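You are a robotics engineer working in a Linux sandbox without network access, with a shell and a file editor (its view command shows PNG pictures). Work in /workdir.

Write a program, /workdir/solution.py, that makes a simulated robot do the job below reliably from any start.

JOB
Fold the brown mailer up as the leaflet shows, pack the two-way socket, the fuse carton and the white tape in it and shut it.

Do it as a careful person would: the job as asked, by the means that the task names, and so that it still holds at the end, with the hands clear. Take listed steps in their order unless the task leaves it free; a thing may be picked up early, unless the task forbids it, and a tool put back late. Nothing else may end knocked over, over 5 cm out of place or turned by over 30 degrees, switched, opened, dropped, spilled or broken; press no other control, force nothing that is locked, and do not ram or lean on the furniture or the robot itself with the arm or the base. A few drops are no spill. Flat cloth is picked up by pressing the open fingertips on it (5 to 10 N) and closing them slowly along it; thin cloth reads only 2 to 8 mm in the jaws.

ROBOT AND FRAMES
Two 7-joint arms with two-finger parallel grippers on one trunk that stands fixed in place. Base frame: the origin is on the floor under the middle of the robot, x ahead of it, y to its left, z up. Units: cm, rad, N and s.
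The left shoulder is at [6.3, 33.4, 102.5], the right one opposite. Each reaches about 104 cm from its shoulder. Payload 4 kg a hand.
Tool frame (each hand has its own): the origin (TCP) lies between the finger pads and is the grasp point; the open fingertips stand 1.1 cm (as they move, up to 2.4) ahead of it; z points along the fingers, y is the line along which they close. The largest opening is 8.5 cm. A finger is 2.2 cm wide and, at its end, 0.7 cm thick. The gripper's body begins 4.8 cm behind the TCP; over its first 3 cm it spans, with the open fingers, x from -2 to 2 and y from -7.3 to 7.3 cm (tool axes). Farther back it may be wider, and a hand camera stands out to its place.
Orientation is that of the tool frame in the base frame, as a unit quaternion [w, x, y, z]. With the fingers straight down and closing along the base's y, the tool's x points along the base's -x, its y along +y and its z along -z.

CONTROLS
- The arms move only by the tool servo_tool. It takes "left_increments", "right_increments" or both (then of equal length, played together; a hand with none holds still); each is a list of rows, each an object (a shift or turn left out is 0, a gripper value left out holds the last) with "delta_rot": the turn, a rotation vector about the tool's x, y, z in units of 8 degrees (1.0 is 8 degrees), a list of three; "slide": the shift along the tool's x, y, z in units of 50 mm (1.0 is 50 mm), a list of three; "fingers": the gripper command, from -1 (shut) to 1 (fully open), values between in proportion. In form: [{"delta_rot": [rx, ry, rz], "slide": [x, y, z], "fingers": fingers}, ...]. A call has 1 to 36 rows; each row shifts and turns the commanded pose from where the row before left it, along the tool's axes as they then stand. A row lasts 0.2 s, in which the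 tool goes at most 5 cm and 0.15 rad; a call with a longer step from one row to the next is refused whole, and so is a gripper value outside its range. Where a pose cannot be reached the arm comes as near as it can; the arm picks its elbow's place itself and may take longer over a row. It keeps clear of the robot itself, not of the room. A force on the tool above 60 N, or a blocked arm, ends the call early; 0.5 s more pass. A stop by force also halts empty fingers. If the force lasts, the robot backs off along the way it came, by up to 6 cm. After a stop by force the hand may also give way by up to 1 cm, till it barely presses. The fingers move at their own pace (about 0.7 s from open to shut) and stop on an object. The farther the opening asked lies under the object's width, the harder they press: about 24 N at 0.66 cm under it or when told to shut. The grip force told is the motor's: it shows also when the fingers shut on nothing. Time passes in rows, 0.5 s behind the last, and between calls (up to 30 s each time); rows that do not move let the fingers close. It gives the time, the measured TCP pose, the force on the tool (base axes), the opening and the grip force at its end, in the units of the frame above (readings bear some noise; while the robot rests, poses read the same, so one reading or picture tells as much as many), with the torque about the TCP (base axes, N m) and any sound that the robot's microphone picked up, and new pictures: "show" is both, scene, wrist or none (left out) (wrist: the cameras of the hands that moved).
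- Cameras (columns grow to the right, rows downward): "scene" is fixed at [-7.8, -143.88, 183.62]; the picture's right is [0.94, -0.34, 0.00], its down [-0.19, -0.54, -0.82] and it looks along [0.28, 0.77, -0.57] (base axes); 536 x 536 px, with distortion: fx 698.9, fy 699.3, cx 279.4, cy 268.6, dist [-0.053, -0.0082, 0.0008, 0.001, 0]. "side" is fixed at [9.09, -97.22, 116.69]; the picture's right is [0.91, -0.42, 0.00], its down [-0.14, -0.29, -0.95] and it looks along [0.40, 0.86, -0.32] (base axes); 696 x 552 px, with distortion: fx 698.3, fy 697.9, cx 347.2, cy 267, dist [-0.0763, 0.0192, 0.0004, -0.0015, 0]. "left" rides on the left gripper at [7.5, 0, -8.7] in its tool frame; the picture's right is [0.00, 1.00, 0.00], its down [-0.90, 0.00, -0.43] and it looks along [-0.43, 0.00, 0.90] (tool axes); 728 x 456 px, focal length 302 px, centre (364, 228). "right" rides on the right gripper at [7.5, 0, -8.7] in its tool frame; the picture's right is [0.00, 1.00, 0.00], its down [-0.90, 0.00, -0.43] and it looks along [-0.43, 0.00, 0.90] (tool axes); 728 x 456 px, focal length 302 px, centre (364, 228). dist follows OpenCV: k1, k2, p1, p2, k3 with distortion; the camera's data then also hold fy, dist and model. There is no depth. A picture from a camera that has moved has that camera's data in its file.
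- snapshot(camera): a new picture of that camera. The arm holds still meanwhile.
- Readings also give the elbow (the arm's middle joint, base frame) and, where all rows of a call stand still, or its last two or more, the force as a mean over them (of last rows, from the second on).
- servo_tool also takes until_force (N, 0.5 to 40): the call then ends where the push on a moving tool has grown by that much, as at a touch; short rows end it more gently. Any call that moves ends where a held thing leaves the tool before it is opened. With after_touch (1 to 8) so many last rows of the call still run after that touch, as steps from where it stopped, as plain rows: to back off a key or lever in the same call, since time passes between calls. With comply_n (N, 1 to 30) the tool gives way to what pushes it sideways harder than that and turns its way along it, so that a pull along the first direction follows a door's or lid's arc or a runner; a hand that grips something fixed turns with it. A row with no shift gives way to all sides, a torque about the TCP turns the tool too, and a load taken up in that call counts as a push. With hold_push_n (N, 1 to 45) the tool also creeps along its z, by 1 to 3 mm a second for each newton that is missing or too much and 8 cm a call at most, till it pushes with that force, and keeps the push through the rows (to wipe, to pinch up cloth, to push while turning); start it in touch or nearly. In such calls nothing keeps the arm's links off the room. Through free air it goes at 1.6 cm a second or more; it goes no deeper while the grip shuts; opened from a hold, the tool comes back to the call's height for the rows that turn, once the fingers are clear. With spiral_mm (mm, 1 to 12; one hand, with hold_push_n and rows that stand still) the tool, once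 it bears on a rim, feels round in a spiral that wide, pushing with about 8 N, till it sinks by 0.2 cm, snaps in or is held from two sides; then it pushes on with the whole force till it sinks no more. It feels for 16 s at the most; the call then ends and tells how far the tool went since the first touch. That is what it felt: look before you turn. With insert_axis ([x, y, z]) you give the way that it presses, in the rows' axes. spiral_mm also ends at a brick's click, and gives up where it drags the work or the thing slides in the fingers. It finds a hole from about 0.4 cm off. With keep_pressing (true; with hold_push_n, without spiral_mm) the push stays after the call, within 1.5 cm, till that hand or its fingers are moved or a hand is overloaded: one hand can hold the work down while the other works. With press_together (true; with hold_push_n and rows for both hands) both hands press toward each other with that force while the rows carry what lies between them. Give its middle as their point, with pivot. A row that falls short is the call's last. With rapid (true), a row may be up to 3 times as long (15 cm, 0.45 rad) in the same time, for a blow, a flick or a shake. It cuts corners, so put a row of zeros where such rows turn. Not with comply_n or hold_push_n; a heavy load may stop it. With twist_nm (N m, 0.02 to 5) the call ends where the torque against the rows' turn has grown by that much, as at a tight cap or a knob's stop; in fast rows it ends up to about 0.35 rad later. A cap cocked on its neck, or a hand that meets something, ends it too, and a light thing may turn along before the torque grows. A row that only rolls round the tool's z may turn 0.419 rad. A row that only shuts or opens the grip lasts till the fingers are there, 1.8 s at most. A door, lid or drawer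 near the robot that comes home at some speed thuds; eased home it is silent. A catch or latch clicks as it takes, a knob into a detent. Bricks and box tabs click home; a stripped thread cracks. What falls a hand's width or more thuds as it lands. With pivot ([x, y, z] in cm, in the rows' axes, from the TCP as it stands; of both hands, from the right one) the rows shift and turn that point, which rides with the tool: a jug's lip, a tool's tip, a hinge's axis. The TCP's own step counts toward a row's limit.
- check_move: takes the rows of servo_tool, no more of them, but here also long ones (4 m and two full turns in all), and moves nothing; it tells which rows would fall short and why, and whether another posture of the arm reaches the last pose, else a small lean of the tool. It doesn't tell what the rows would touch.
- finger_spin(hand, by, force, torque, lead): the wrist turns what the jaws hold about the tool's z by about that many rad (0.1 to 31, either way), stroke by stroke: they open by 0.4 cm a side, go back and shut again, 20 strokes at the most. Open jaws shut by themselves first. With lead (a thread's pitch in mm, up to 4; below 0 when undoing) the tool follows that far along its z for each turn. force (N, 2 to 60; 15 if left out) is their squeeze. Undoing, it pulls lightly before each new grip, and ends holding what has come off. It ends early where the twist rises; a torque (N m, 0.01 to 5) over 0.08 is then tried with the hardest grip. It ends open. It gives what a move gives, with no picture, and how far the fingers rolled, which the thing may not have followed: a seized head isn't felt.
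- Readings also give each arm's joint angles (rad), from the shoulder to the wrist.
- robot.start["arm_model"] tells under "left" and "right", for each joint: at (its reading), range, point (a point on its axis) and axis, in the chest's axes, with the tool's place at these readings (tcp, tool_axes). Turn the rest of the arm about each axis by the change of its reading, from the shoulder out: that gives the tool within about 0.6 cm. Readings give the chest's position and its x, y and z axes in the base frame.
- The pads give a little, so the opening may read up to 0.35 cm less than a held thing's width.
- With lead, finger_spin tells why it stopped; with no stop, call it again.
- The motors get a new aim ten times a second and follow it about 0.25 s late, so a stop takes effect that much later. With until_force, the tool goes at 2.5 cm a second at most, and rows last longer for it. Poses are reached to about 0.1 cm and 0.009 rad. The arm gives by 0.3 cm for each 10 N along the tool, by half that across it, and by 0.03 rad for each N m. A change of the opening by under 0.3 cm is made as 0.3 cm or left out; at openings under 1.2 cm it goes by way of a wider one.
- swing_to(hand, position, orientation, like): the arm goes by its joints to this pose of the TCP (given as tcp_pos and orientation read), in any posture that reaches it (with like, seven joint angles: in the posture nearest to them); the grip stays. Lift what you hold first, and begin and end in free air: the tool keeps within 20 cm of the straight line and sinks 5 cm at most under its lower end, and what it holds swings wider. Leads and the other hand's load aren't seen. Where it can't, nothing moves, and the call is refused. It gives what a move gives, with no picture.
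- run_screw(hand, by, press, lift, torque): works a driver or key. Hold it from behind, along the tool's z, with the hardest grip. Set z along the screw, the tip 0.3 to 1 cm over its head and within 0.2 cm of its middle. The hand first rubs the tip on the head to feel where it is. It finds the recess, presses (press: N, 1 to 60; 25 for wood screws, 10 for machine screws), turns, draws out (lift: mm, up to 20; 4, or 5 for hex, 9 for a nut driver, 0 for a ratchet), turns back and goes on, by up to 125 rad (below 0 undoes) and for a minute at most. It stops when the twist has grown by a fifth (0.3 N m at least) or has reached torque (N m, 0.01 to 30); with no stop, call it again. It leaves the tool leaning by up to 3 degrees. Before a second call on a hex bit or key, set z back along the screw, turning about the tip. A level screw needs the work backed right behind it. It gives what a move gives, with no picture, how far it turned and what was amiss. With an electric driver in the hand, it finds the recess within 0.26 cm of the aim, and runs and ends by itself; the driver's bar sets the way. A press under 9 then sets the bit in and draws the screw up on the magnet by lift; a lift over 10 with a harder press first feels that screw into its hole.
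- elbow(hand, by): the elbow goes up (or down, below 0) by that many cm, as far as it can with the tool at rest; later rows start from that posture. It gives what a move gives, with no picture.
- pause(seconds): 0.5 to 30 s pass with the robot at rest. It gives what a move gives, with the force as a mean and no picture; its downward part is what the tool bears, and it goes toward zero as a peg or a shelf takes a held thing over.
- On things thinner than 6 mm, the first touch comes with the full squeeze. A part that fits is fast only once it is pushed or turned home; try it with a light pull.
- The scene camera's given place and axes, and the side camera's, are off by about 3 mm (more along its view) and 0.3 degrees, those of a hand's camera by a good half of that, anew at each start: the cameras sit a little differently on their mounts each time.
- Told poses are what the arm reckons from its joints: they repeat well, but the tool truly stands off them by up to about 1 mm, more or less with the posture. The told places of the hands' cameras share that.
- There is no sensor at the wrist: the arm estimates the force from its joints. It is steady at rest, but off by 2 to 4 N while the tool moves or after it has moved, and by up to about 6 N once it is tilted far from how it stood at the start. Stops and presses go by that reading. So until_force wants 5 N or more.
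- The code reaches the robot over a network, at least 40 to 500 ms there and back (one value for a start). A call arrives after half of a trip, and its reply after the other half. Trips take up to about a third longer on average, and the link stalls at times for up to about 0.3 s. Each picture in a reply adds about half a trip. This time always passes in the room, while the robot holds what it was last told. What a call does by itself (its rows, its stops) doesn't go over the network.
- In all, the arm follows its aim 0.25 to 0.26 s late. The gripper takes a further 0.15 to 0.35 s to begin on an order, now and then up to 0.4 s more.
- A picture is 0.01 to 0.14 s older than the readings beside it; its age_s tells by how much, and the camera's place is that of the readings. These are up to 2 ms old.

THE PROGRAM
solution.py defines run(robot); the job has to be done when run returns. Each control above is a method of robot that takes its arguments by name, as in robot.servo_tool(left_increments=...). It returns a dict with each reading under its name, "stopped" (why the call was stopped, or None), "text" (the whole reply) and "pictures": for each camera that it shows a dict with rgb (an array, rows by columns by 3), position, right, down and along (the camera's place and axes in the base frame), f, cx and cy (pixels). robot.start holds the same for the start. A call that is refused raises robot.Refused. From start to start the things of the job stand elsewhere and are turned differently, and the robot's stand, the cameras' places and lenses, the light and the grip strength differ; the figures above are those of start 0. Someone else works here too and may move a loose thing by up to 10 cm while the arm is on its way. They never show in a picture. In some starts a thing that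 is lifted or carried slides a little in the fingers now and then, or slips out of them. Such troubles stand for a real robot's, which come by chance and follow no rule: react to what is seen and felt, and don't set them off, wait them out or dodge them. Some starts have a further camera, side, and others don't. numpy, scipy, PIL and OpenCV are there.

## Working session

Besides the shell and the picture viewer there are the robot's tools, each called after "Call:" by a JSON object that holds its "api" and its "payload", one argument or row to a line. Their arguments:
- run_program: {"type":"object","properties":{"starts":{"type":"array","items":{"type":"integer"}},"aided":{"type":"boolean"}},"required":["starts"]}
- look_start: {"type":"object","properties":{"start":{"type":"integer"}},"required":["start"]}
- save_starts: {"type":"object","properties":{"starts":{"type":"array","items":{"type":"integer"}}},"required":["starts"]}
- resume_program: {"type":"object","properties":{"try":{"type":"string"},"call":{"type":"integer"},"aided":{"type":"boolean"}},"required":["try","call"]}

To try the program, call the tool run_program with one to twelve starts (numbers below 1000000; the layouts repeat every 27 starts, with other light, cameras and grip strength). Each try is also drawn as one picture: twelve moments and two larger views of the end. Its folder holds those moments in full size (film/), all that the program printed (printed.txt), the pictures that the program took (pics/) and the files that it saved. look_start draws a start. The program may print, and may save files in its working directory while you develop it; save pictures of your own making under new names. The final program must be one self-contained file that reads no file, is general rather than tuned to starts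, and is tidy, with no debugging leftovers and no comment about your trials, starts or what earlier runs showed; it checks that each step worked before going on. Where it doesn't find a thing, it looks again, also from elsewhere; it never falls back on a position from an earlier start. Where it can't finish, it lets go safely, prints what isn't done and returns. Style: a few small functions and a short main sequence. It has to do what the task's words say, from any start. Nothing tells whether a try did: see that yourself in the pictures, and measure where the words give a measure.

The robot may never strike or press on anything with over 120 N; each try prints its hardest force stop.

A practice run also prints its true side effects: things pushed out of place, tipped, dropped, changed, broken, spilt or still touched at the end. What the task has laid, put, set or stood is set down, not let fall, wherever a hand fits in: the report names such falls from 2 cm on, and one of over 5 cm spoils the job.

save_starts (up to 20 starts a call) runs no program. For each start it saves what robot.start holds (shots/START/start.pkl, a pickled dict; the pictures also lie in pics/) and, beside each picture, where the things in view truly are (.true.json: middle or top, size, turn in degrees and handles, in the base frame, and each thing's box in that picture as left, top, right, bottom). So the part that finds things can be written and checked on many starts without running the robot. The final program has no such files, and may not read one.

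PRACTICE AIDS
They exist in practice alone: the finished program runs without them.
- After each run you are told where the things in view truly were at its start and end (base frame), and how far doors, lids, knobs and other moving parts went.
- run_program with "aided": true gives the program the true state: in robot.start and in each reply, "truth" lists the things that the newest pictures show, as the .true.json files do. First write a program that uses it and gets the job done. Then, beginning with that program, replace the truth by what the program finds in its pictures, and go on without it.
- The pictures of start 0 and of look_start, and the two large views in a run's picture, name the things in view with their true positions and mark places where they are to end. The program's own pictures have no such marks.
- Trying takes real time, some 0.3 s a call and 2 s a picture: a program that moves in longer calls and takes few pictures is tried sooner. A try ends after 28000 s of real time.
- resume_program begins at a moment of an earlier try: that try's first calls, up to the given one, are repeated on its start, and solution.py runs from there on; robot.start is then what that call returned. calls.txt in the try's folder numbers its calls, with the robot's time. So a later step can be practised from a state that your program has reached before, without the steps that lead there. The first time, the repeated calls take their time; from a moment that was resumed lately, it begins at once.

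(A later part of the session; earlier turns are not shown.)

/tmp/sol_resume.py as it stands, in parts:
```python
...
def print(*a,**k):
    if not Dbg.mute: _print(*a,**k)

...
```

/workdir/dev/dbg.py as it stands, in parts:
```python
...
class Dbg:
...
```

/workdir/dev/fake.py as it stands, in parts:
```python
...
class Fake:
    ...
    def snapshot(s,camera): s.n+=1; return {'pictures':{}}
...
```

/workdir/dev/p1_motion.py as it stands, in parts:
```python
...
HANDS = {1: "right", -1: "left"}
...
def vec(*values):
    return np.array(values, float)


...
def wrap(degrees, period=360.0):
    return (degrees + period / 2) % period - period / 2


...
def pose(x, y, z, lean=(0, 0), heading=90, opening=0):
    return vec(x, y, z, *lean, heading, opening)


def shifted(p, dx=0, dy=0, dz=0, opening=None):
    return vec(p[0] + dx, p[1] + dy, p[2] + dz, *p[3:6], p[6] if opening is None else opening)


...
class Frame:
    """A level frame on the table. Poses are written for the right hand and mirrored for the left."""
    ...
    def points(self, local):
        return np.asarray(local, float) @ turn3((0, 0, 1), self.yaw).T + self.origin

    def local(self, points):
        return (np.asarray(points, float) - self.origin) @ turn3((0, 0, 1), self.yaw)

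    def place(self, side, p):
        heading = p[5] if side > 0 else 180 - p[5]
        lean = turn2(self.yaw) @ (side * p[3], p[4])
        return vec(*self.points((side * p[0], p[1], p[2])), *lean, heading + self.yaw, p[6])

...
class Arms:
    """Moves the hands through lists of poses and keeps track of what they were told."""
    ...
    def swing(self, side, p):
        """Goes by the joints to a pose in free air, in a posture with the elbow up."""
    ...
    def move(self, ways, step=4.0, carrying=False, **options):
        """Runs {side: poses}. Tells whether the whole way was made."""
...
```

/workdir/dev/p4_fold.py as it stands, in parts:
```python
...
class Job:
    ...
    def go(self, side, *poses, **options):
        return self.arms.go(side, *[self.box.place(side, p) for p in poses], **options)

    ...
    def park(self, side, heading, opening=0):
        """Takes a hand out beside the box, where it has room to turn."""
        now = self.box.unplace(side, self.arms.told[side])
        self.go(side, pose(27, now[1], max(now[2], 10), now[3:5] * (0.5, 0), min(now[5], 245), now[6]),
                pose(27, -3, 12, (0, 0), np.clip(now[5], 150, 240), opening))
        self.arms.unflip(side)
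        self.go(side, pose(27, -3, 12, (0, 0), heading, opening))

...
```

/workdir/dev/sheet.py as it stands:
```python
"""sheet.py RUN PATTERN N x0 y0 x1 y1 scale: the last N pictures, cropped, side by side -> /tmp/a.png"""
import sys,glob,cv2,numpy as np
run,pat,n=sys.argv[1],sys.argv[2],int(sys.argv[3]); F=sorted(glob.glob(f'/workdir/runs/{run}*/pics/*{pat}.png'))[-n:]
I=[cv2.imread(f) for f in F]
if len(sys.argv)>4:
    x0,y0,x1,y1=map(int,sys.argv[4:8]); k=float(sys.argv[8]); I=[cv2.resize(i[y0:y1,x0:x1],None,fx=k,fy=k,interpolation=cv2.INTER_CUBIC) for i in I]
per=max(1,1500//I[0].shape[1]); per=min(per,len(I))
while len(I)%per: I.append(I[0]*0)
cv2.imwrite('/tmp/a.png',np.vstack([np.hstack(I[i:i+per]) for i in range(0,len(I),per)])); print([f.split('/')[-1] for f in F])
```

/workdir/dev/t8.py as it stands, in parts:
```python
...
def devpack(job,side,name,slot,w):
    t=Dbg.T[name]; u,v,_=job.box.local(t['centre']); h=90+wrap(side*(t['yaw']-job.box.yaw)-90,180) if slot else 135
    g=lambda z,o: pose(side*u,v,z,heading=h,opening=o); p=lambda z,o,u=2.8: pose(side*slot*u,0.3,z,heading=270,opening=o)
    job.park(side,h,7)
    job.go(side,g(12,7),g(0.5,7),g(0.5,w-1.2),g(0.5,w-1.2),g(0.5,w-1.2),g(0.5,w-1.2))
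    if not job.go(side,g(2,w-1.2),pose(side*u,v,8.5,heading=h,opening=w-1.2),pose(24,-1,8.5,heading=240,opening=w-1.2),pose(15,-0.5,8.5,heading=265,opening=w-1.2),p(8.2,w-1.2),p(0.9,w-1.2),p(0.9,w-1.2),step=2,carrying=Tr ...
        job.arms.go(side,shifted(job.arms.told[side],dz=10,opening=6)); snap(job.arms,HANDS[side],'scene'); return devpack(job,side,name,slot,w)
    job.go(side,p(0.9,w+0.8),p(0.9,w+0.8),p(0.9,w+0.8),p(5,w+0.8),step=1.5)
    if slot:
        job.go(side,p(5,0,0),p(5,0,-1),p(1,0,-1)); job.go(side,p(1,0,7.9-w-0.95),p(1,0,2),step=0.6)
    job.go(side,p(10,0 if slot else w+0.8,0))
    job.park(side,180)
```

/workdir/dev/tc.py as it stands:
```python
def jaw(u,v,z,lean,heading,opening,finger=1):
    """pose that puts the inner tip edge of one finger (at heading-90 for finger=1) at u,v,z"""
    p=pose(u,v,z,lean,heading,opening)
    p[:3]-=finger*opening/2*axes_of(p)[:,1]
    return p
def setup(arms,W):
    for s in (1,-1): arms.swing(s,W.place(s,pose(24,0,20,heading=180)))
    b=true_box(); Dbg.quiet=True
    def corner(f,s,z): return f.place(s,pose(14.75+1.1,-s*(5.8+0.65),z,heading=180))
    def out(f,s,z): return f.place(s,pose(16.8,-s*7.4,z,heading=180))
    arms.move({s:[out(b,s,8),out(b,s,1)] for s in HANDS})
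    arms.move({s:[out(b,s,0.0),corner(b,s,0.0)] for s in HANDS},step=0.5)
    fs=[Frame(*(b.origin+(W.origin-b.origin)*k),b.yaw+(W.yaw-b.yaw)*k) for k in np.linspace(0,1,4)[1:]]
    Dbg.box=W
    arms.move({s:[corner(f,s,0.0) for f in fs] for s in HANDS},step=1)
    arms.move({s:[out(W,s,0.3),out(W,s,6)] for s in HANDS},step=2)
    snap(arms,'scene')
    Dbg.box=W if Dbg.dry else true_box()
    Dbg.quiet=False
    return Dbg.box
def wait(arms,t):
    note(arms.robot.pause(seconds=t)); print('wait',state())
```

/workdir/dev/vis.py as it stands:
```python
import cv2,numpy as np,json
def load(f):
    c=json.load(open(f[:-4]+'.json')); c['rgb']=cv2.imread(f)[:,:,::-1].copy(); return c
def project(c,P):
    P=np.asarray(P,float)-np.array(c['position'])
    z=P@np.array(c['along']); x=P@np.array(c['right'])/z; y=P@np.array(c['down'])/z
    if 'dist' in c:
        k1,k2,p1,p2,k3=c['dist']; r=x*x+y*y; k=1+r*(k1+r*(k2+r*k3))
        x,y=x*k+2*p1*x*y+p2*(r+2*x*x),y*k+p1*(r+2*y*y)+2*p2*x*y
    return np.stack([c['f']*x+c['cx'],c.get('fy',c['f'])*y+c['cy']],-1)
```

```bash
cd /workdir; grep -n snapshot runs/042_start1/calls.txt | head -30; python3 - <<'E'
import json,glob
t=json.load(open(glob.glob('/workdir/shots/1/pics/*scene.true.json')[0]))
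t=t if isinstance(t,list) else t['things']
for x in t:
    if 'mailer ' not in x['name'] or 'inside' in x['name'] or 'wing' in x['name']: print(x)
E
python3 dev/sheet.py 044 scene 6 200 230 380 410 2.5
```

```text
16:16 61.7 s snapshot
65:65 238.4 s snapshot
107:107 419.0 s snapshot
108:108 419.6 s snapshot
134:134 507.9 s snapshot
135:135 508.5 s snapshot
163:163 603.2 s snapshot
164:164 603.8 s snapshot
190:190 691.3 s snapshot
191:191 692.0 s snapshot
238:238 866.2 s snapshot
243:243 882.1 s snapshot
246:246 886.6 s snapshot
249:249 890.4 s snapshot
251:251 895.4 s snapshot
255:255 916.2 s snapshot
263:263 957.3 s snapshot
264:264 958.0 s snapshot
{'name': 'brown mailer', 'centre': [47.3, 12.1, 72.2], 'size': [19.6, 11.3, 0.3], 'yaw': -94.0, 'tilt': 0, 'foot_top_z': [72.0, 72.3], 'box': [258, 241, 357, 324]}
{'name': 'two-way socket', 'centre': [40.6, -16.3, 73.0], 'size': [6.2, 3.7, 2.1], 'yaw': 0.0, 'tilt': 0, 'foot_top_z': [72.0, 74.1], 'box': [177, 326, 209, 358]}
{'name': 'brown mailer inside', 'top': [47.7, 12.0, 72.3], 'size': [15.2, 8.6], 'yaw': -94.0}
{'name': 'fuse carton', 'centre': [57.7, -16.8, 72.9], 'size': [6.6, 4.0, 1.8], 'yaw': 133.0, 'tilt': 0, 'foot_top_z': [72.0, 73.8], 'box': [237, 382, 259, 416]}
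{'name': 'white tape', 'centre': [58.2, 37.5, 72.9], 'size': [4.7, 4.5, 1.8], 'yaw': 35.0, 'tilt': 0, 'foot_top_z': [72.0, 73.8], 'box': [407, 230, 428, 251]}
{'name': 'brown mailer left lid wing', 'centre': [65.4, 22.0, 72.2], 'handles': [[66.7, 24.2, 72.2]], 'moves': 'turns', 'axis': [1.0, -0.06, 0.0], 'pivot': [65.1, 19.7, 72.2], 'now': -0.0, 'shut_open': [90.0, 0.0], 'box': [375, 289, 419, 323]}
['299_scene.png', '303_scene.png', '305_scene.png', '309_scene.png', '311_scene.png', '318_scene.png']
```

View /tmp/a.png

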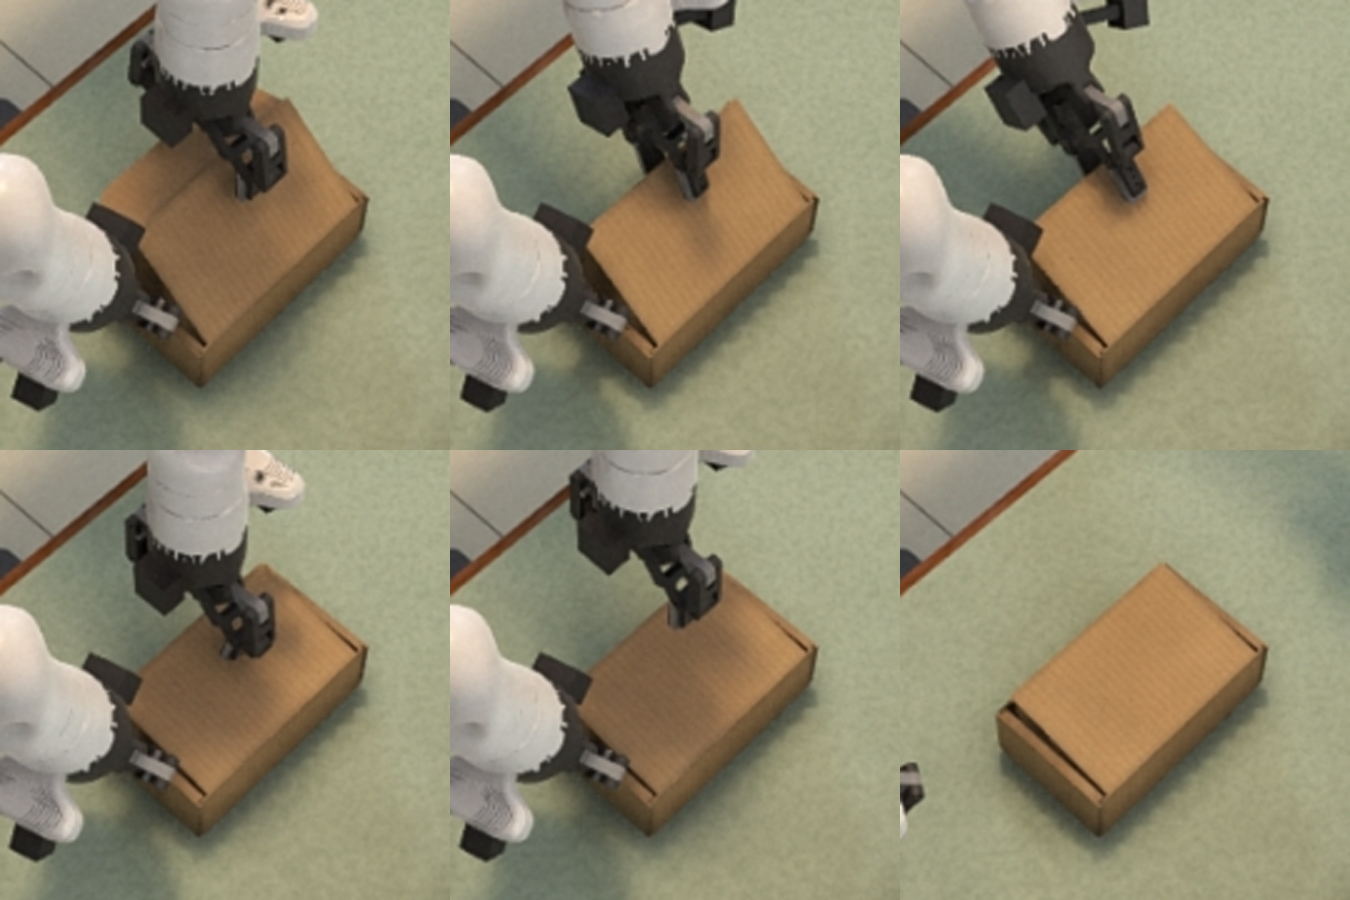

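```bash
cd /workdir; python3 - <<'E'
s=open('dev/t8.py').read()
s=s.replace("p(1,0,7.9-w-0.95)","p(1,0,7.2-w-0.95)")
s=s.replace("    job.park(side,h,7)\n","    job.park(side,h,7); e=0.5 if slot else 0.95; o=0.8 if slot else 0.6\n")
s=s.replace("g(0.5,7),g(0.5,w-1.2),g(0.5,w-1.2),g(0.5,w-1.2),g(0.5,w-1.2)","g(e,7),g(e,w-1.2),g(e,w-1.2),g(e,w-1.2),g(e,w-1.2)").replace("p(0.9,w-1.2),p(0.9,w-1.2)","p(e+0.4,w-1.2),p(e+0.4,w-1.2)").replace("p(0.9,w+0.8),p(0.9,w+0.8),p(0.9,w+0.8),p(5,w+0.8)","p(e+0.4,w+o),p(e+0.4,w+o),p(e+0.4,w+o),p(5,w+o)").replace("p(8.2,w-1.2)","p(8.6,w-1.2)")
open('dev/t8.py','w').write(s)
E
R="'042_start1',164" dev/mk p1_motion.py p2_model.py p4_fold.py dbg.py tc.py t8.py; tail -14 dev/t8.py
```

```text
    lid_steps(job)
    snap(job.arms,'scene','side')
def devpack(job,side,name,slot,w):
    t=Dbg.T[name]; u,v,_=job.box.local(t['centre']); h=90+wrap(side*(t['yaw']-job.box.yaw)-90,180) if slot else 135
    g=lambda z,o: pose(side*u,v,z,heading=h,opening=o); p=lambda z,o,u=2.8: pose(side*slot*u,0.3,z,heading=270,opening=o)
    job.park(side,h,7); e=0.5 if slot else 0.95; o=0.8 if slot else 0.6
    job.go(side,g(12,7),g(e,7),g(e,w-1.2),g(e,w-1.2),g(e,w-1.2),g(e,w-1.2))
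    if not job.go(side,g(2,w-1.2),pose(side*u,v,8.5,heading=h,opening=w-1.2),pose(24,-1,8.5,heading=240,opening=w-1.2),pose(15,-0.5,8.5,heading=265,opening=w-1.2),p(8.6,w-1.2),p(e+0.4,w-1.2),p(e+0.4,w-1.2),step=2,carrying=True):
        job.arms.go(side,shifted(job.arms.told[side],dz=10,opening=6)); snap(job.arms,HANDS[side],'scene'); return devpack(job,side,name,slot,w)
    job.go(side,p(e+0.4,w+o),p(e+0.4,w+o),p(e+0.4,w+o),p(5,w+o),step=1.5)
    if slot:
        job.go(side,p(5,0,0),p(5,0,-1),p(1,0,-1)); job.go(side,p(1,0,7.2-w-0.95),p(1,0,2),step=0.6)
    job.go(side,p(10,0 if slot else w+0.8,0))
    job.park(side,180)
```

Call:
{"api": "resume_program", "payload": {
  "try": "042_start1",
  "call": 164,
  "aided": true
}}

```text
start 1: the program ran to its end; ended at 968 s after 102 calls; force stops 0; side effects: none; picture: runs/045_start1/film.png
truly, at the start (base frame, cm): brown mailer middle [47.3, 12.1, 72.2], turned -94.0 degrees; two-way socket middle [40.6, -16.3, 73.0], turned 0.0 degrees; brown mailer inside top [47.7, 12.0, 72.3], turned -94.0 degrees; fuse carton middle [57.7, -16.8, 72.9], turned 133.0 degrees; white tape middle [58.2, 37.5, 72.9], turned 35.0 degrees; brown mailer left inner wall middle [48.5, 31.9, 72.2], turned to -0.0 degrees (shut 90.0, open 0.0); brown mailer left wall top middle [48.3, 28.5, 72.2], turned to -0.0 degrees (shut 90.0, open 0.0); brown mailer left outer wall middle [48.1, 25.0, 72.2], turned to 0.0 degrees (shut 90.0, open 0.0); brown mailer left back ear middle [56.7, 23.5, 72.2], turned to -0.0 degrees (shut 90.0, open 0.0); brown mailer right inner wall middle [46.1, -7.8, 72.2], turned to -0.0 degrees (shut 90.0, open 0.0); brown mailer left front ear middle [39.4, 24.6, 72.2], turned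 to -0.0 degrees (shut 90.0, open 0.0); brown mailer right wall top middle [46.3, -4.4, 72.2], turned to -0.0 degrees (shut 90.0, open 0.0); brown mailer right outer wall middle [46.5, -0.9, 72.2], turned to 0.0 degrees (shut 90.0, open 0.0); brown mailer left lid wing middle [65.4, 22.0, 72.2], turned to -0.0 degrees (shut 90.0, open 0.0); brown mailer right front ear middle [37.9, 0.6, 72.2], turned to -0.0 degrees (shut 90.0, open 0.0); brown mailer right back ear middle [55.2, -0.5, 72.2], turned to -0.0 degrees (shut 90.0, open 0.0)
truly, at the end (base frame, cm): brown mailer middle [54.3, -0.2, 72.1], turned -90.0 degrees; brown mailer right wall top middle [54.3, -9.7, 78.5], turned to 88.2 degrees (shut 90.0, open 0.0); brown mailer left wall top middle [54.3, 9.4, 78.5], turned to 83.3 degrees (shut 90.0, open 0.0); brown mailer right outer wall middle [54.3, -10.0, 75.3], turned to 89.6 degrees (shut 90.0, open 0.0); brown mailer left outer wall middle [54.3, 9.7, 75.3], turned to 89.6 degrees (shut 90.0, open 0.0); brown mailer left front ear middle [51.2, 9.4, 75.2], turned to 89.5 degrees (shut 90.0, open 0.0); brown mailer right inner wall middle [54.3, -9.3, 75.4], turned to 91.1 degrees (shut 90.0, open 0.0); brown mailer left inner wall middle [54.3, 9.0, 75.4], turned to 96.0 degrees (shut 90.0, open 0.0); brown mailer right lid wing middle [54.3, -8.8, 76.1], turned to 90.9 degrees (shut 90.0, open 0.0); brown mailer left back ear middle [57.4, 9.3, 75.1], turned to 89.5 degrees (shut 90.0, open 0.0); brown mailer lid middle [54.3, -0.2, 78.4], turned to 89.2 degrees (shut 90.0, open 0.0); brown mailer tuck flap middle [48.9, -0.1, 75.6], turned to 90.4 degrees (shut 90.0, open 0.0); brown mailer front wall middle [48.6, -0.1, 75.3], turned to 89.3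 degrees (shut 90.0, open 0.0); brown mailer back wall middle [59.9, -0.2, 75.3], turned to 91.0 degrees (shut 90.0, open 0.0); mailer leaflet middle [85.8, 17.8, 85.3], turned -81.0 degrees; red plug shell middle [64.8, 67.9, 74.2], turned -90.0 degrees
truly, parts that move: brown mailer left inner wall turns from 90 (shut) to 0 (open) degrees: -0 at the start, -0 to 141 on the way, 96 at the end; brown mailer left wall top turns from 90 (shut) to 0 (open) degrees: -0 at the start, -0 to 85.1 on the way, 83.3 at the end; brown mailer left outer wall turns from 90 (shut) to 0 (open) degrees: 0 at the start, -0.1 to 90.6 on the way, 89.6 at the end; brown mailer left back ear turns from 90 (shut) to 0 (open) degrees: -0 at the start, -0 to 90.1 on the way, 89.5 at the end; brown mailer right inner wall turns from 90 (shut) to 0 (open) degrees: -0 at the start, -0 to 122.1 on the way, 91.1 at the end; brown mailer left front ear turns from 90 (shut) to 0 (open) degrees: -0 at the start, -0 to 90.1 on the way, 89.5 at the end; brown mailer right wall top turns from 90 (shut) to 0 (open) degrees: -0 at the start, -0 to 90.2 on the way, 88.2 at the end; brown mailer right outer wall turns from 90 (shut) to 0 (open) degrees: 0 at the start, 0 to 90.4 on the way, 89.6 at the end
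#165  r e(-0.05,0.13,-0.09) F(1,-2,2) w6.99 M(0.0,0.0)
snap M(0.0,0.0) y0 lbe=90 lfe=90 liw=95 lwing=-4 low=90 lwt=84 rfe=90 riw=90 row=90 rwt=89
#202  l e(0.01,0.00,-0.05) F(-3,0,0) w0.29 liw=96 riw=91
#204  r e(-0.03,0.23,-0.06) F(-1,1,4) w0.29 lid=-12
#205  r e(-0.05,0.21,0.02) F(-2,-1,8) w0.29 bw=90 lid=8 tuck=109
#207  r e(-0.06,0.22,-0.05) F(-1,-1,4) w0.32 tuck=65
#208  r e(-0.04,0.16,-0.06) F(-3,1,4) w2.49
#213  r e(0.03,0.30,-0.10) F(2,-0,3) w1.92 lid=-2 rwing=157 tuck=63
#215  r e(-0.03,0.25,-0.15) F(-2,0,2) w5.36 rwing=93
#216  r e(0.02,0.15,-0.15) F(-4,2,3) w5.36
#222  r e(-0.20,0.35,-0.18) F(1,0,3) w3.51 M(0.1,-0.0)
#223  r e(-0.19,0.40,-0.10) F(-0,-1,2) w0.29 M(0.1,0.4)
#228  l e(-0.23,0.09,-0.03) F(-8,1,4) w1.73 M(0.3,0.3) y-1 bw=91 lwing=159 lid=4
#230  l e(0.07,-0.02,-0.06) F(-4,0,2) w5.36 M(0.1,0.4) y0 lwing=96 lid=2
#231  l e(0.08,-0.08,-0.10) F(-2,-1,5) w5.36
#232  r e(-0.18,0.19,-0.19) F(-1,1,1) w2.49 rwing=91 rwt=88
#236  r e(-0.22,0.34,1.04) F(1,-4,23)
#237  r e(-0.28,0.56,1.04) F(0,-0,22)
snap M(0.1,0.4) y0 bw=91 fw=90 lbe=90 lwing=96 lwt=84 lid=2 rfe=90 riw=91 rwing=91 row=90 rwt=88 tuck=63
#243 16 l e(0.06,0.10,-0.01) F(-0,4,2) lid=15
#244 32 l e(0.04,0.25,0.05) F(-2,4,-0) lid=29
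#245 50 l e(0.04,0.22,0.17) F(-1,3,1) M(0.1,0.3) lid=46
snap M(0.1,0.3) y0 fw=90 lfe=90 liw=96 lwing=96 lwt=84 lid=46 rfe=90 riw=91 rwing=91 row=90 rwt=88 tuck=63
#247  l e(0.19,-0.01,0.15) F(-1,-1,3) w6.84 lwt=83 lid=48
#248 tuck l e(0.08,-0.04,0.18) F(-0,-1,2) w4.08 tuck=115
snap M(0.1,0.3) y0 bw=91 fw=90 liw=96 lwing=96 lwt=83 lid=48 rfe=90 riw=91 rwing=91 row=90 rwt=88 tuck=115
#251  r e(-0.15,0.56,1.00) F(0,5,18) l e(0.03,-0.03,-0.02) F(1,1,2) w4.12 M(0.1,0.4) lid=65
#251 in l e(0.03,-0.03,-0.02) F(1,1,2) w4.12
snap M(0.1,0.4) y0 fw=90 lfe=90 liw=96 lwing=96 lwt=83 lid=65 rfe=90 riw=91 rwing=91 row=90 rwt=88 tuck=115
#253 open l e(0.02,0.03,0.04) F(-1,0,2) w7.68 M(0.1,0.3) fw=89 lid=64 tuck=104
#254 press l e(0.01,0.11,0.05) F(-0,-1,3) w7.45 lid=89 tuck=90
snap M(0.1,0.3) y0 fw=89 lfe=90 liw=96 lwing=96 lwt=83 lid=89 rfe=90 riw=91 rwing=91 row=90 rwt=88 tuck=90
snap M(0.1,0.3) y0 bw=91 fw=89 lfe=90 lwing=96 lwt=83 lid=89 rfe=90 riw=91 rwing=91 row=90 rwt=88 tuck=90
snap M(0.1,0.3) y0 bw=91 fw=89 lbe=90 lfe=90 liw=96 low=90 lwt=83 lid=89 rfe=90 riw=91 rwing=91 row=90 rwt=88 tuck=90
```

```bash
cd /workdir; cat dev/maps.py; cat dev/summ.py; python3 -c "
import cv2
for f in ('m','m2'): print(cv2.imread('dev/'+f+'.png').shape)"; ls shots/0/pics shots/7/pics
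```

```text
import sys,pickle; sys.path.insert(0,'/workdir/dev')
from vis import *
S=2.6
y,x=np.meshgrid(np.arange(70,-65,-1/S),np.arange(115,5,-1/S))
P=np.stack([x,y,x*0+72.0],-1)
tiles=[]
for s in range(27):
    d=pickle.load(open(f'shots/{s}/start.pkl','rb'))
    o=np.zeros(x.shape+(3,),np.uint8); good=np.zeros(x.shape,bool)
    for n in ('side','scene','left','right'):
        c=d['pictures'][n]; q=project(c,P).astype(np.float32)
        im=cv2.remap(c['rgb'],q[...,0],q[...,1],cv2.INTER_LINEAR).astype(int)
        front=((P-np.array(c['position']))@np.array(c['along']))>0.75*np.linalg.norm(P-np.array(c['position']),axis=-1)*(0.7 if n in('left','right') else 1)
        g=((im[...,1]>im[...,0]+2)&(im[...,1]>im[...,2]+8)|((im[...,0]>im[...,2]*1.45)&(im[...,0]>110)))&front
        m=(g&~good)|((im.sum(-1)>0)&front&(o.sum(-1)==0))
        o[m]=im[m]; good|=g
    o=o[:,:,::-1].copy()
    for X in (20,40,60,80): cv2.line(o,(0,int((115-X)*S)),(o.shape[1],int((115-X)*S)),(255,0,0),1)
    for Y in (-40,0,40): cv2.line(o,(int((70-Y)*S),0),(int((70-Y)*S),o.shape[0]),(255,0,0),1)
    cv2.putText(o,str(s),(5,25),0,0.9,(0,0,255),2); tiles.append(o)
tiles+= [o*0]*3
cv2.imwrite('dev/m.png',np.vstack([np.hstack(tiles[i:i+5]) for i in range(0,30,5)]))
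import json,glob,pickle,numpy as np
for s in range(27):
    T={}
    for f in glob.glob(f'shots/{s}/pics/*.true.json'):
        for t in json.load(open(f))['things']: T[t['name']]=t
    d=pickle.load(open(f'shots/{s}/start.pkl','rb'))
    m=T['brown mailer']
    o=[f"{s:2d} M{m['centre']} {m['size'][:2]} y{m['yaw']:.0f}"]
    for n,t in T.items():
        if not n.startswith('brown'): o.append(f"{n[:4]}{t['centre'][:2]} y{t['yaw']:.0f}")
    print(' '.join(o), 'side' in d['pictures'], len(T))
(1716, 1760, 3)
(912, 1456, 3)
shots/0/pics:
000_left.json
000_left.png
000_left.true.json
000_right.json
000_right.png
000_right.true.json
000_scene.json
000_scene.png
000_scene.true.json
000_side.json
000_side.png
000_side.true.json

shots/7/pics:
000_left.json
000_left.png
000_left.true.json
000_right.json
000_right.png
000_right.true.json
000_scene.json
000_scene.png
000_scene.true.json
000_side.json
000_side.png
000_side.true.json
```

View /workdir/dev/m.png

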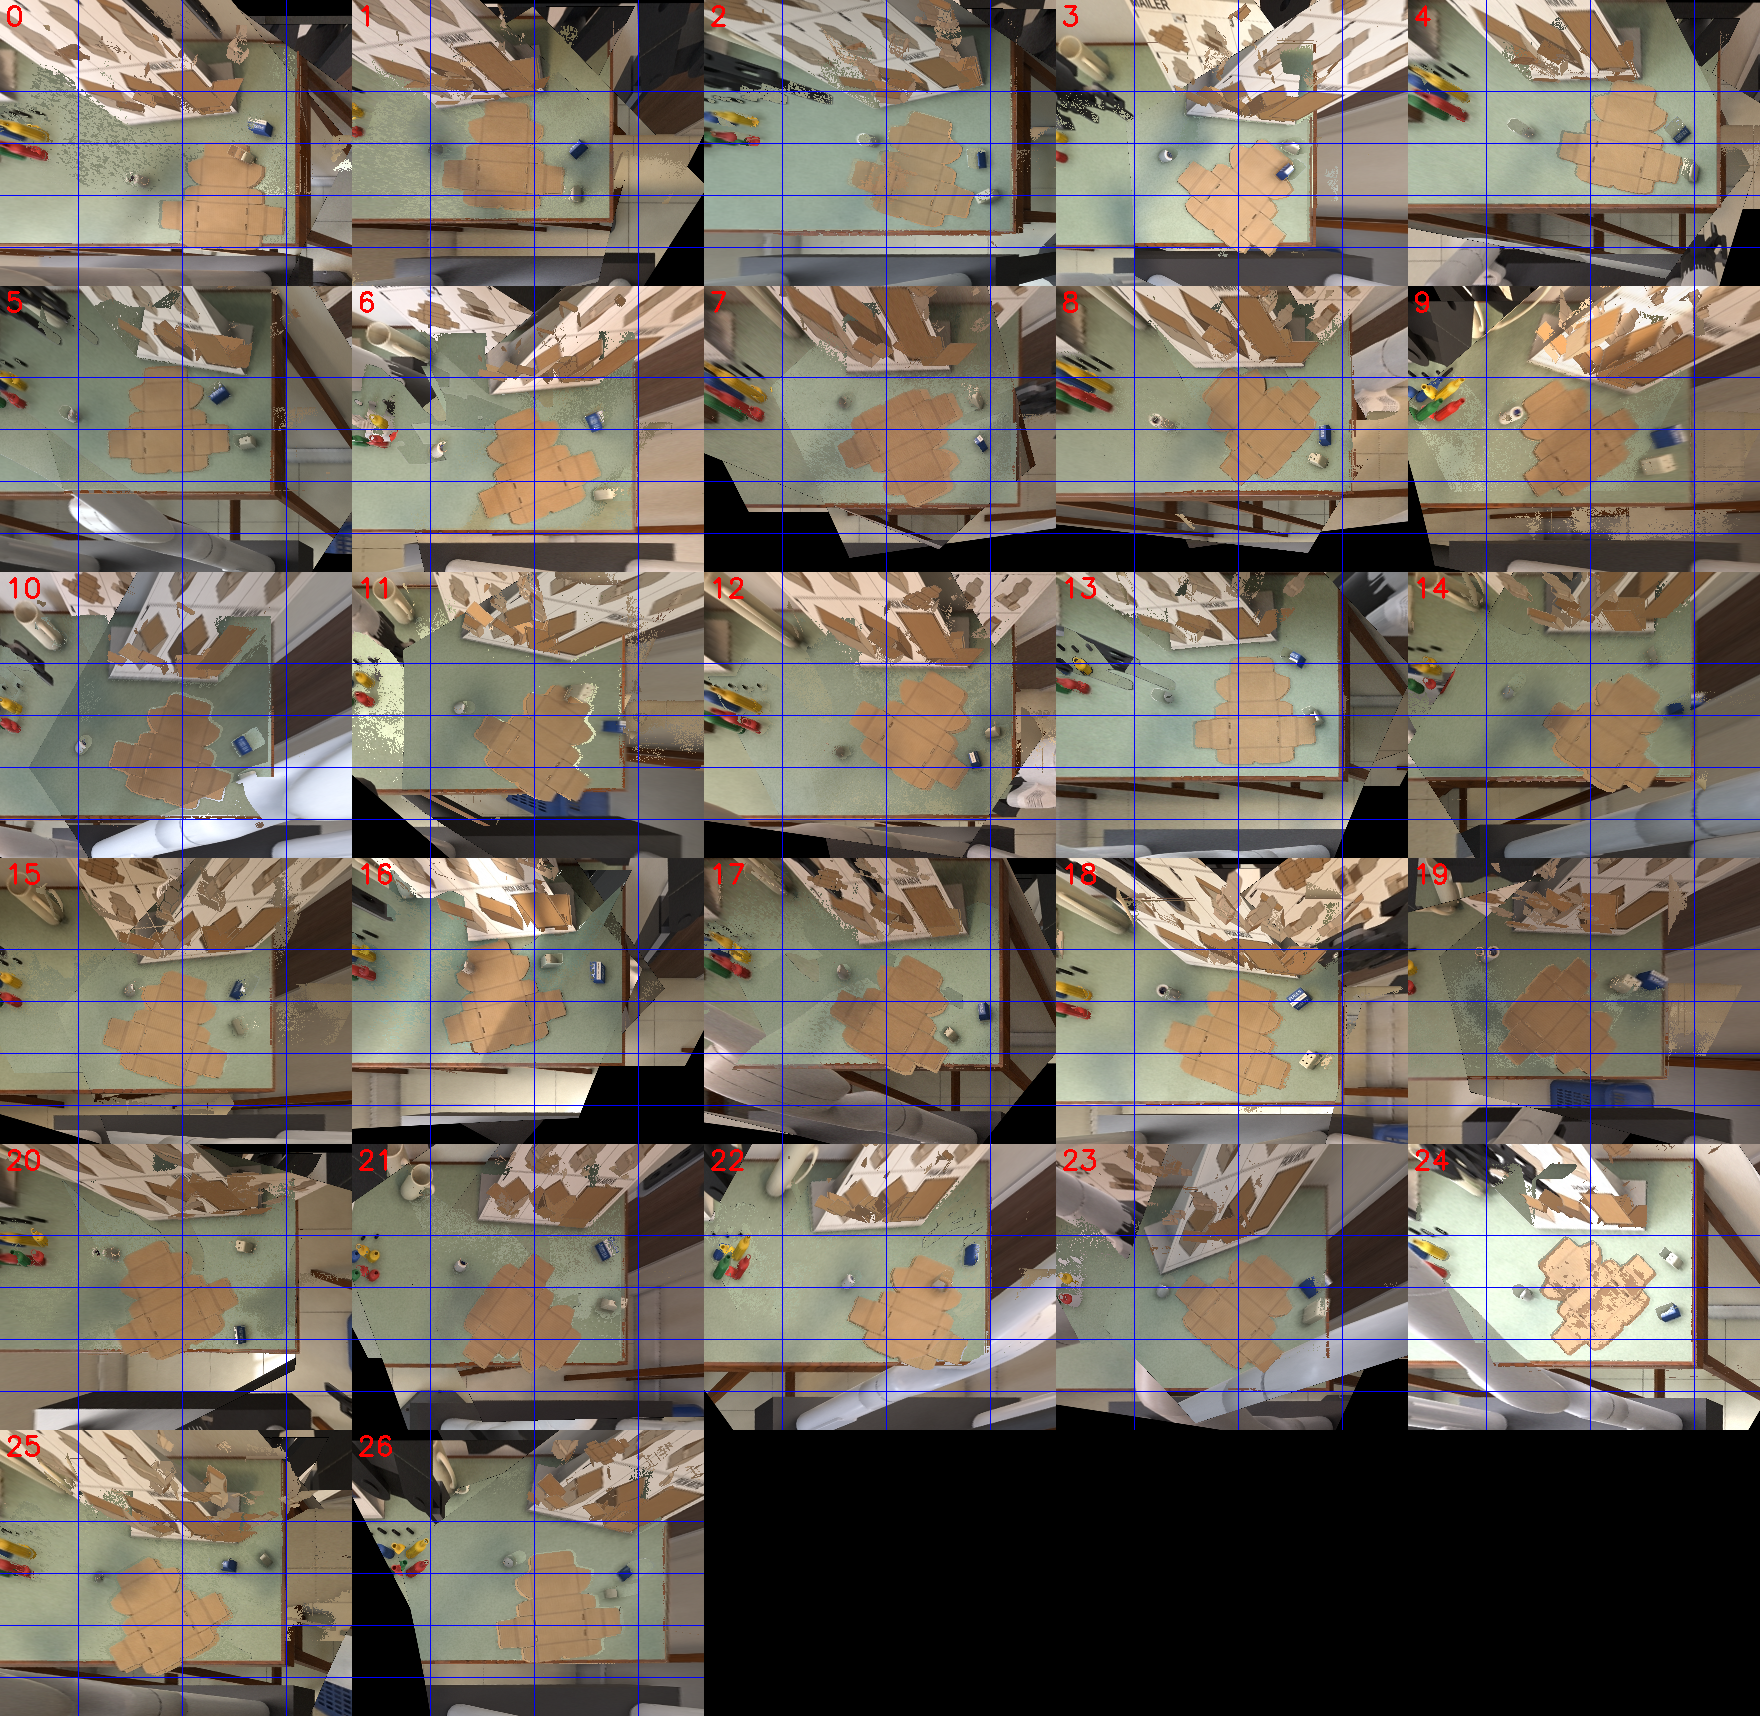

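```bash
cd /workdir; python3 dev/summ.py | sed 's/, 72.2\] \[19.6, 11.3\]/]/' | cut -c1-230
```

```text
 0 M[31.0, -16.2, 72.1] [19.6, 11.3] y-93 two-[53.8, -25.4] y-116 fuse[64.7, -31.6] y77 whit[44.8, 14.1] y-154 True 16
 1 M[47.3, 12.1] y-94 two-[40.6, -16.3] y0 fuse[57.7, -16.8] y133 whit[58.2, 37.5] y35 True 16
 2 M[42.0, -11.4, 72.1] [19.6, 11.3] y-106 two-[38.9, -41.6] y117 fuse[53.1, -37.4] y-174 whit[59.7, 2.7] y-115 True 16
 3 M[35.0, 2.4, 72.1] [19.6, 11.3] y-129 two-[58.2, -20.3] y62 fuse[49.1, -17.7] y134 whit[54.9, 27.8] y-141 True 16
 4 M[53.9, -11.9, 72.1] [19.6, 11.3] y-102 two-[47.8, -39.9] y170 fuse[62.6, -35.1] y-49 whit[63.3, 23.0] y0 True 16
 5 M[55.4, 5.7] y-87 two-[54.5, -24.9] y-81 fuse[73.1, -14.2] y124 whit[65.1, 42.0] y17 True 16
 6 M[38.7, -1.6] y-69 two-[34.8, -26.1] y-86 fuse[62.4, -22.6] y-154 whit[51.2, 37.6] y49 True 16
 7 M[59.1, -5.0] y116 two-[70.2, -34.7] y-110 fuse[54.3, -35.9] y37 whit[70.0, 17.0] y97 True 16
 8 M[58.8, -12.2] y-42 two-[47.7, -30.9] y-112 fuse[57.3, -33.6] y-178 whit[61.6, 27.4] y-18 True 16
 9 M[50.7, 4.1, 72.1] [19.6, 11.3] y-56 two-[45.3, -21.3] y-160 fuse[55.9, -26.0] y23 whit[64.0, 32.7] y168 True 16
10 M[38.4, 5.2] y-106 two-[36.6, -24.3] y107 fuse[48.1, -22.6] y-148 whit[47.1, 39.4] y-24 True 16
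11 M[43.4, 1.8, 72.1] [19.6, 11.3] y-123 two-[67.4, -12.3] y154 fuse[55.0, -28.8] y82 whit[62.4, 29.0] y21 True 16
12 M[47.9, -9.6, 72.1] [19.6, 11.3] y-123 two-[52.9, -41.3] y98 fuse[42.6, -34.4] y17 whit[45.3, 17.0] y-13 True 16
13 M[53.1, -6.8] y-88 two-[58.7, -30.3] y30 fuse[80.9, -22.7] y-116 whit[66.5, 26.6] y-165 True 16
14 M[47.5, -3.1, 72.1] [19.6, 11.3] y-124 two-[81.5, -23.0] y17 fuse[61.6, -31.7] y96 whit[68.4, 31.7] y-141 True 16
15 M[41.9, 7.4] y-107 two-[50.0, -20.6] y-155 fuse[63.7, -20.3] y155 whit[63.8, 20.4] y-147 True 16
16 M[54.1, 11.3, 72.1] [19.6, 11.3] y-76 two-[74.8, -5.5] y92 fuse[70.4, -25.0] y0 whit[72.6, 24.8] y24 True 16
17 M[48.2, -1.8, 72.1] [19.6, 11.3] y-118 two-[47.2, -25.2] y45 fuse[55.7, -37.8] y-173 whit[70.2, 15.9] y44 True 16
18 M[38.9, 3.4, 72.1] [19.6, 11.3] y-110 two-[36.8, -29.3] y-37 fuse[59.6, -25.0] y-52 whit[61.7, 23.5] y-32 True 16
19 M[56.3, 16.1] y139 two-[66.2, -10.6] y-123 fuse[67.6, -20.8] y62 whit[77.4, 39.9] y52 True 16
20 M[49.0, 1.6] y-64 two-[75.2, -24.4] y80 fuse[42.1, -22.7] y7 whit[72.5, 25.7] y-62 True 16
21 M[50.9, 10.7] y145 two-[52.8, -27.1] y77 fuse[73.3, -25.3] y-153 whit[68.0, 29.2] y-15 True 16
22 M[43.3, -8.1, 72.1] [19.6, 11.3] y-112 two-[60.6, -19.7] y62 fuse[71.9, -31.6] y-5 whit[61.6, 15.4] y137 True 16
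23 M[45.9, 3.8] y-131 two-[48.7, -26.1] y-8 fuse[59.1, -26.4] y39 whit[58.3, 29.2] y149 mail[80.7, 13.5] y-70 True 16
24 M[52.9, -4.5] y-47 two-[69.8, -31.8] y53 fuse[49.4, -30.5] y111 whit[56.7, 24.9] y-97 True 16
25 M[37.2, 3.7, 72.1] [19.6, 11.3] y-62 two-[65.1, -32.5] y41 fuse[62.4, -18.4] y82 whit[58.3, 31.0] y99 True 16
26 M[38.5, -7.9, 72.1] [19.6, 11.3] y-83 two-[51.6, -28.4] y-84 fuse[59.6, -33.5] y129 whit[63.9, 10.7] y-151 True 16
```

```bash
cd /workdir; python3 - <<'E'
import pickle,numpy as np
for s in range(27):
    d=pickle.load(open(f'shots/{s}/start.pkl','rb'))
    print(s,np.round(d['left_tcp_pos']).astype(int),np.round(d['right_tcp_pos']).astype(int),np.round(d['left_orientation'],1)+0,np.round(d['chest position'],1),round(d['left_joint angles'][6],1),round(d['right_joint angles'][6],1),round(d['left_joint angles'][5],1),round(d['right_joint angles'][5],1), d['pictures']['left']['f'], 'dist' in d['pictures']['left'])
print(d['pictures']['left'].keys())
E
```

```text
0 [ 37   4 103] [ 54 -52  96] [0. 0. 1. 0.] [ -0.    0.  102.5] 2.4 -2.4 1.3 1.3 302.5 False
1 [52 35 99] [ 45  -8 103] [0. 0. 1. 0.] [ -0.   -0.  102.5] -2.6 2.4 1.3 1.3 302.5 False
2 [ 38  -2 106] [ 54 -46 101] [0. 0. 1. 0.] [ -0.   -0.  102.5] 2.3 -2.5 1.4 1.4 302.5 False
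3 [ 51  19 101] [ 50 -34  98] [0. 0. 1. 0.] [  0.    0.  102.5] 2.5 2.6 1.3 1.3 302.5 False
4 [53 10 96] [ 50 -38 101] [0. 0. 1. 0.] [ -0.   -0.  102.5] 2.5 -2.4 1.2 1.5 302.5 False
5 [ 52  29 102] [ 52 -16 101] [0. 0. 1. 0.] [ -0.   -0.  102.5] 2.5 2.5 1.5 1.3 302.5 False
6 [ 43  16 105] [ 48 -25 105] [0. 0. 1. 0.] [ -0.    0.  102.5] 2.5 2.4 1.4 1.5 302.5 False
7 [ 44  11 106] [ 51 -34 101] [0. 0. 1. 0.] [  0.    0.  102.5] 2.4 -2.7 1.4 1.4 302.5 False
8 [53 11 99] [ 49 -39 101] [0. 0. 1. 0.] [ -0.    0.  102.5] 2.5 -2.5 1.3 1.4 302.5 False
9 [51 20 98] [ 52 -17 101] [0. 0. 1. 0.] [ -0.   -0.  102.5] 2.6 2.5 1.2 1.3 302.5 False
10 [53 30 97] [ 52 -15 104] [0. 0. 1. 0.] [  0.    0.  102.5] 2.6 2.5 1.3 1.4 302.5 False
11 [ 50  21 105] [ 48 -25 104] [0. 0. 1. 0.] [  0.    0.  102.5] 2.6 2.4 1.4 1.5 302.5 False
12 [ 38   2 103] [ 52 -35  98] [0. 0. 1. 0.] [  0.   -0.  102.5] 2.2 -2.5 1.3 1.4 302.5 False
13 [ 51  20 105] [ 48 -25 101] [0. 0. 1. 0.] [ -0.   -0.  102.5] 2.6 2.6 1.4 1.3 302.5 False
14 [ 51  18 104] [ 52 -25 103] [0. 0. 1. 0.] [  0.    0.  102.5] 2.4 2.5 1.5 1.4 302.5 False
15 [ 49  24 105] [ 57 -25  97] [0. 0. 1. 0.] [ -0.    0.  102.5] 2.7 2.5 1.4 1.4 302.5 False
16 [54 32 97] [ 51 -19 103] [0. 0. 1. 0.] [  0.    0.  102.5] -2.8 2.5 1.2 1.4 302.5 False
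17 [53 11 95] [ 51 -37  98] [0. 0. 1. 0.] [  0.    0.  102.5] 2.5 -2.4 1.2 1.4 302.5 False
18 [51 19 98] [ 57 -25  96] [0. 0. 1. 0.] [  0.    0.  102.5] 2.5 2.5 1.3 1.4 302.5 False
19 [ 50  38 103] [ 53 -10  98] [0. 0. 1. 0.] [ -0.   -0.  102.5] -2.6 2.4 1.4 1.3 302.5 False
20 [50 21 99] [ 48 -25 100] [0. 0. 1. 0.] [  0.   -0.  102.5] 2.5 2.4 1.3 1.4 302.5 False
21 [ 49  24 104] [ 49 -23 105] [0. 0. 1. 0.] [ -0.    0.  102.5] 2.7 2.4 1.4 1.5 302.5 False
22 [ 53  12 102] [ 53 -42 101] [0. 0. 1. 0.] [  0.    0.  102.5] 2.5 -2.5 1.4 1.4 302.5 False
23 [ 50  21 102] [ 49 -24 105] [0. 0. 1. 0.] [  0.   -0.  102.5] 2.6 2.4 1.3 1.5 302.5 False
24 [53 10 98] [ 54 -32 101] [0. 0. 1. 0.] [ -0.    0.  102.5] 2.5 2.6 1.3 1.4 302.5 False
25 [51 19 99] [ 50 -21 105] [0. 0. 1. 0.] [ -0.   -0.  102.5] 2.5 2.5 1.3 1.4 302.5 False
26 [53 10 97] [ 51 -44 104] [0. 0. 1. 0.] [  0.    0.  102.5] 2.5 -2.5 1.3 1.5 302.5 False
dict_keys(['position', 'right', 'down', 'along', 'f', 'cx', 'cy', 'age_s', 'rgb'])
```

```bash
cd /workdir; cat > dev/t9.py <<'E'
def reach_lean(arms,side,x,y):
    way=arms.kinematics[side].points[1][:2]-(x,y); d=np.linalg.norm(way)
    return way/d*np.clip((d-67)*1.9,0,32)
def run(robot):
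    arms=Arms(robot); Dbg.quiet=True
    arms.move({s:[pose(*arms.told[s][:2],108,heading=arms.told[s][5]),pose(48,-24*s,110,heading=arms.told[s][5])] for s in HANDS})
    for s in HANDS: arms.swing(s,pose(48,-24*s,110,heading=0))
    for x,lean in ((48,0),(55,-28)):
        arms.move({s:[pose(x,-24*s,110,(lean,0),0)] for s in HANDS})
        for s in HANDS: robot.snapshot(camera=HANDS[s])
    B=Frame(0,0,72,-90)
    arms.move({s:[pose(40,-45*s,105,heading=0,opening=8.5)] for s in HANDS})
    for s,name in ((1,'two-way socket'),(1,'fuse carton'),(-1,'white tape')):
        t=Dbg.T[name]; u,v,_=B.local(t['centre']); h=160+wrap(s*(t['yaw']+90)-160,180)
        p=B.place(s,pose(s*u,v,11,heading=h,opening=8.5)); p[3:5]=reach_lean(arms,s,*p[:2])
        arms.go(s,shifted(p,dz=6),p); robot.snapshot(camera=HANDS[s])
        if name!='two-way socket': arms.go(s,shifted(p,dz=6),pose(40,-45*s,105,heading=p[5],opening=8.5))
E
R="" dev/mk p1_motion.py p2_model.py p4_fold.py dbg.py t9.py; for s in 0 3 7 8 9 11 13 16 19 22 23 24; do echo $s $(dev/dry $s); done
```

```text
0 #1 {'r': 'j7=-3.05 UNREACHED', 'l': 'j7=2.95'} #18 {'l': 'j7=2.99'} time 39.5 calls 18
3 time 38.9 calls 18
7 #1 {'r': 'j7=-2.99'} time 37.5 calls 18
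8 #1 {'r': 'j7=-2.96'} time 37.3 calls 18
9 time 35.7 calls 18
11 #18 {'l': 'j7=3.05'} time 41.10000000000001 calls 18
13 time 37.9 calls 18
16 #1 {'l': 'j7=-3.05 UNREACHED'} #18 {'l': 'j7=3.00'} time 42.3 calls 18
19 #1 {'l': 'j7=-2.94'} time 39.699999999999996 calls 18
22 #1 {'r': 'j7=-3.05'} time 38.7 calls 18
23 time 35.7 calls 18
24 time 37.7 calls 18
```

```bash
cd /workdir; cat > dev/t9.py <<'E'
def over(arms, side, x, y, z, yaw, opening):
    way = vec(x, y) - arms.kinematics[side].points[1][:2]
    bearing, far = np.degrees(np.arctan2(way[1], way[0])), np.linalg.norm(way)
    headings = [bearing + wrap(yaw + half - bearing) for half in (0, 180)]
    heading = max((h for h in headings if abs(h - bearing) < 145), key=abs)
    return pose(x, y, z, -way / far * np.clip((far - 67) * 1.9, 0, 32), heading, opening)
def run(robot):
    arms=Arms(robot); Dbg.quiet=True
    arms.move({s:[pose(*arms.told[s][:2],110,heading=arms.told[s][5])] for s in HANDS})
    for s in sorted(HANDS,key=lambda s:abs(arms.told[s][1])): arms.swing(s,pose(48,-24*s,110,heading=0))
    for x,lean in ((48,0),(55,-28)):
        arms.move({s:[pose(x,-24*s,110,(lean,0),0)] for s in HANDS})
        for s in HANDS: robot.snapshot(camera=HANDS[s])
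    arms.move({s:[pose(40,-45*s,105,heading=0,opening=8.5)] for s in HANDS})
    for s,name in ((1,'two-way socket'),(1,'fuse carton'),(-1,'white tape')):
        t=Dbg.T[name]; p=over(arms,s,*t['centre'][:2],83,t['yaw'],8.5)
        arms.go(s,shifted(p,dz=6),p); robot.snapshot(camera=HANDS[s])
        if name=='fuse carton': arms.go(s,shifted(p,dz=6),pose(40,-45*s,105,heading=0,opening=8.5))
E
R="" dev/mk p1_motion.py p2_model.py p4_fold.py dbg.py t9.py; for s in 0 3 7 8 9 11 13 16 19 22 23 24; do echo $s $(dev/dry $s); done
```

```text
0 time 37.2 calls 17
3 time 43.2 calls 17
7 time 36.800000000000004 calls 17
8 time 35.8 calls 17
9 time 32.4 calls 17
11 time 41.400000000000006 calls 17
13 time 38.0 calls 17
16 time 36.599999999999994 calls 17
19 time 37.2 calls 17
22 time 36.800000000000004 calls 17
23 time 32.6 calls 17
24 time 41.4 calls 17
```

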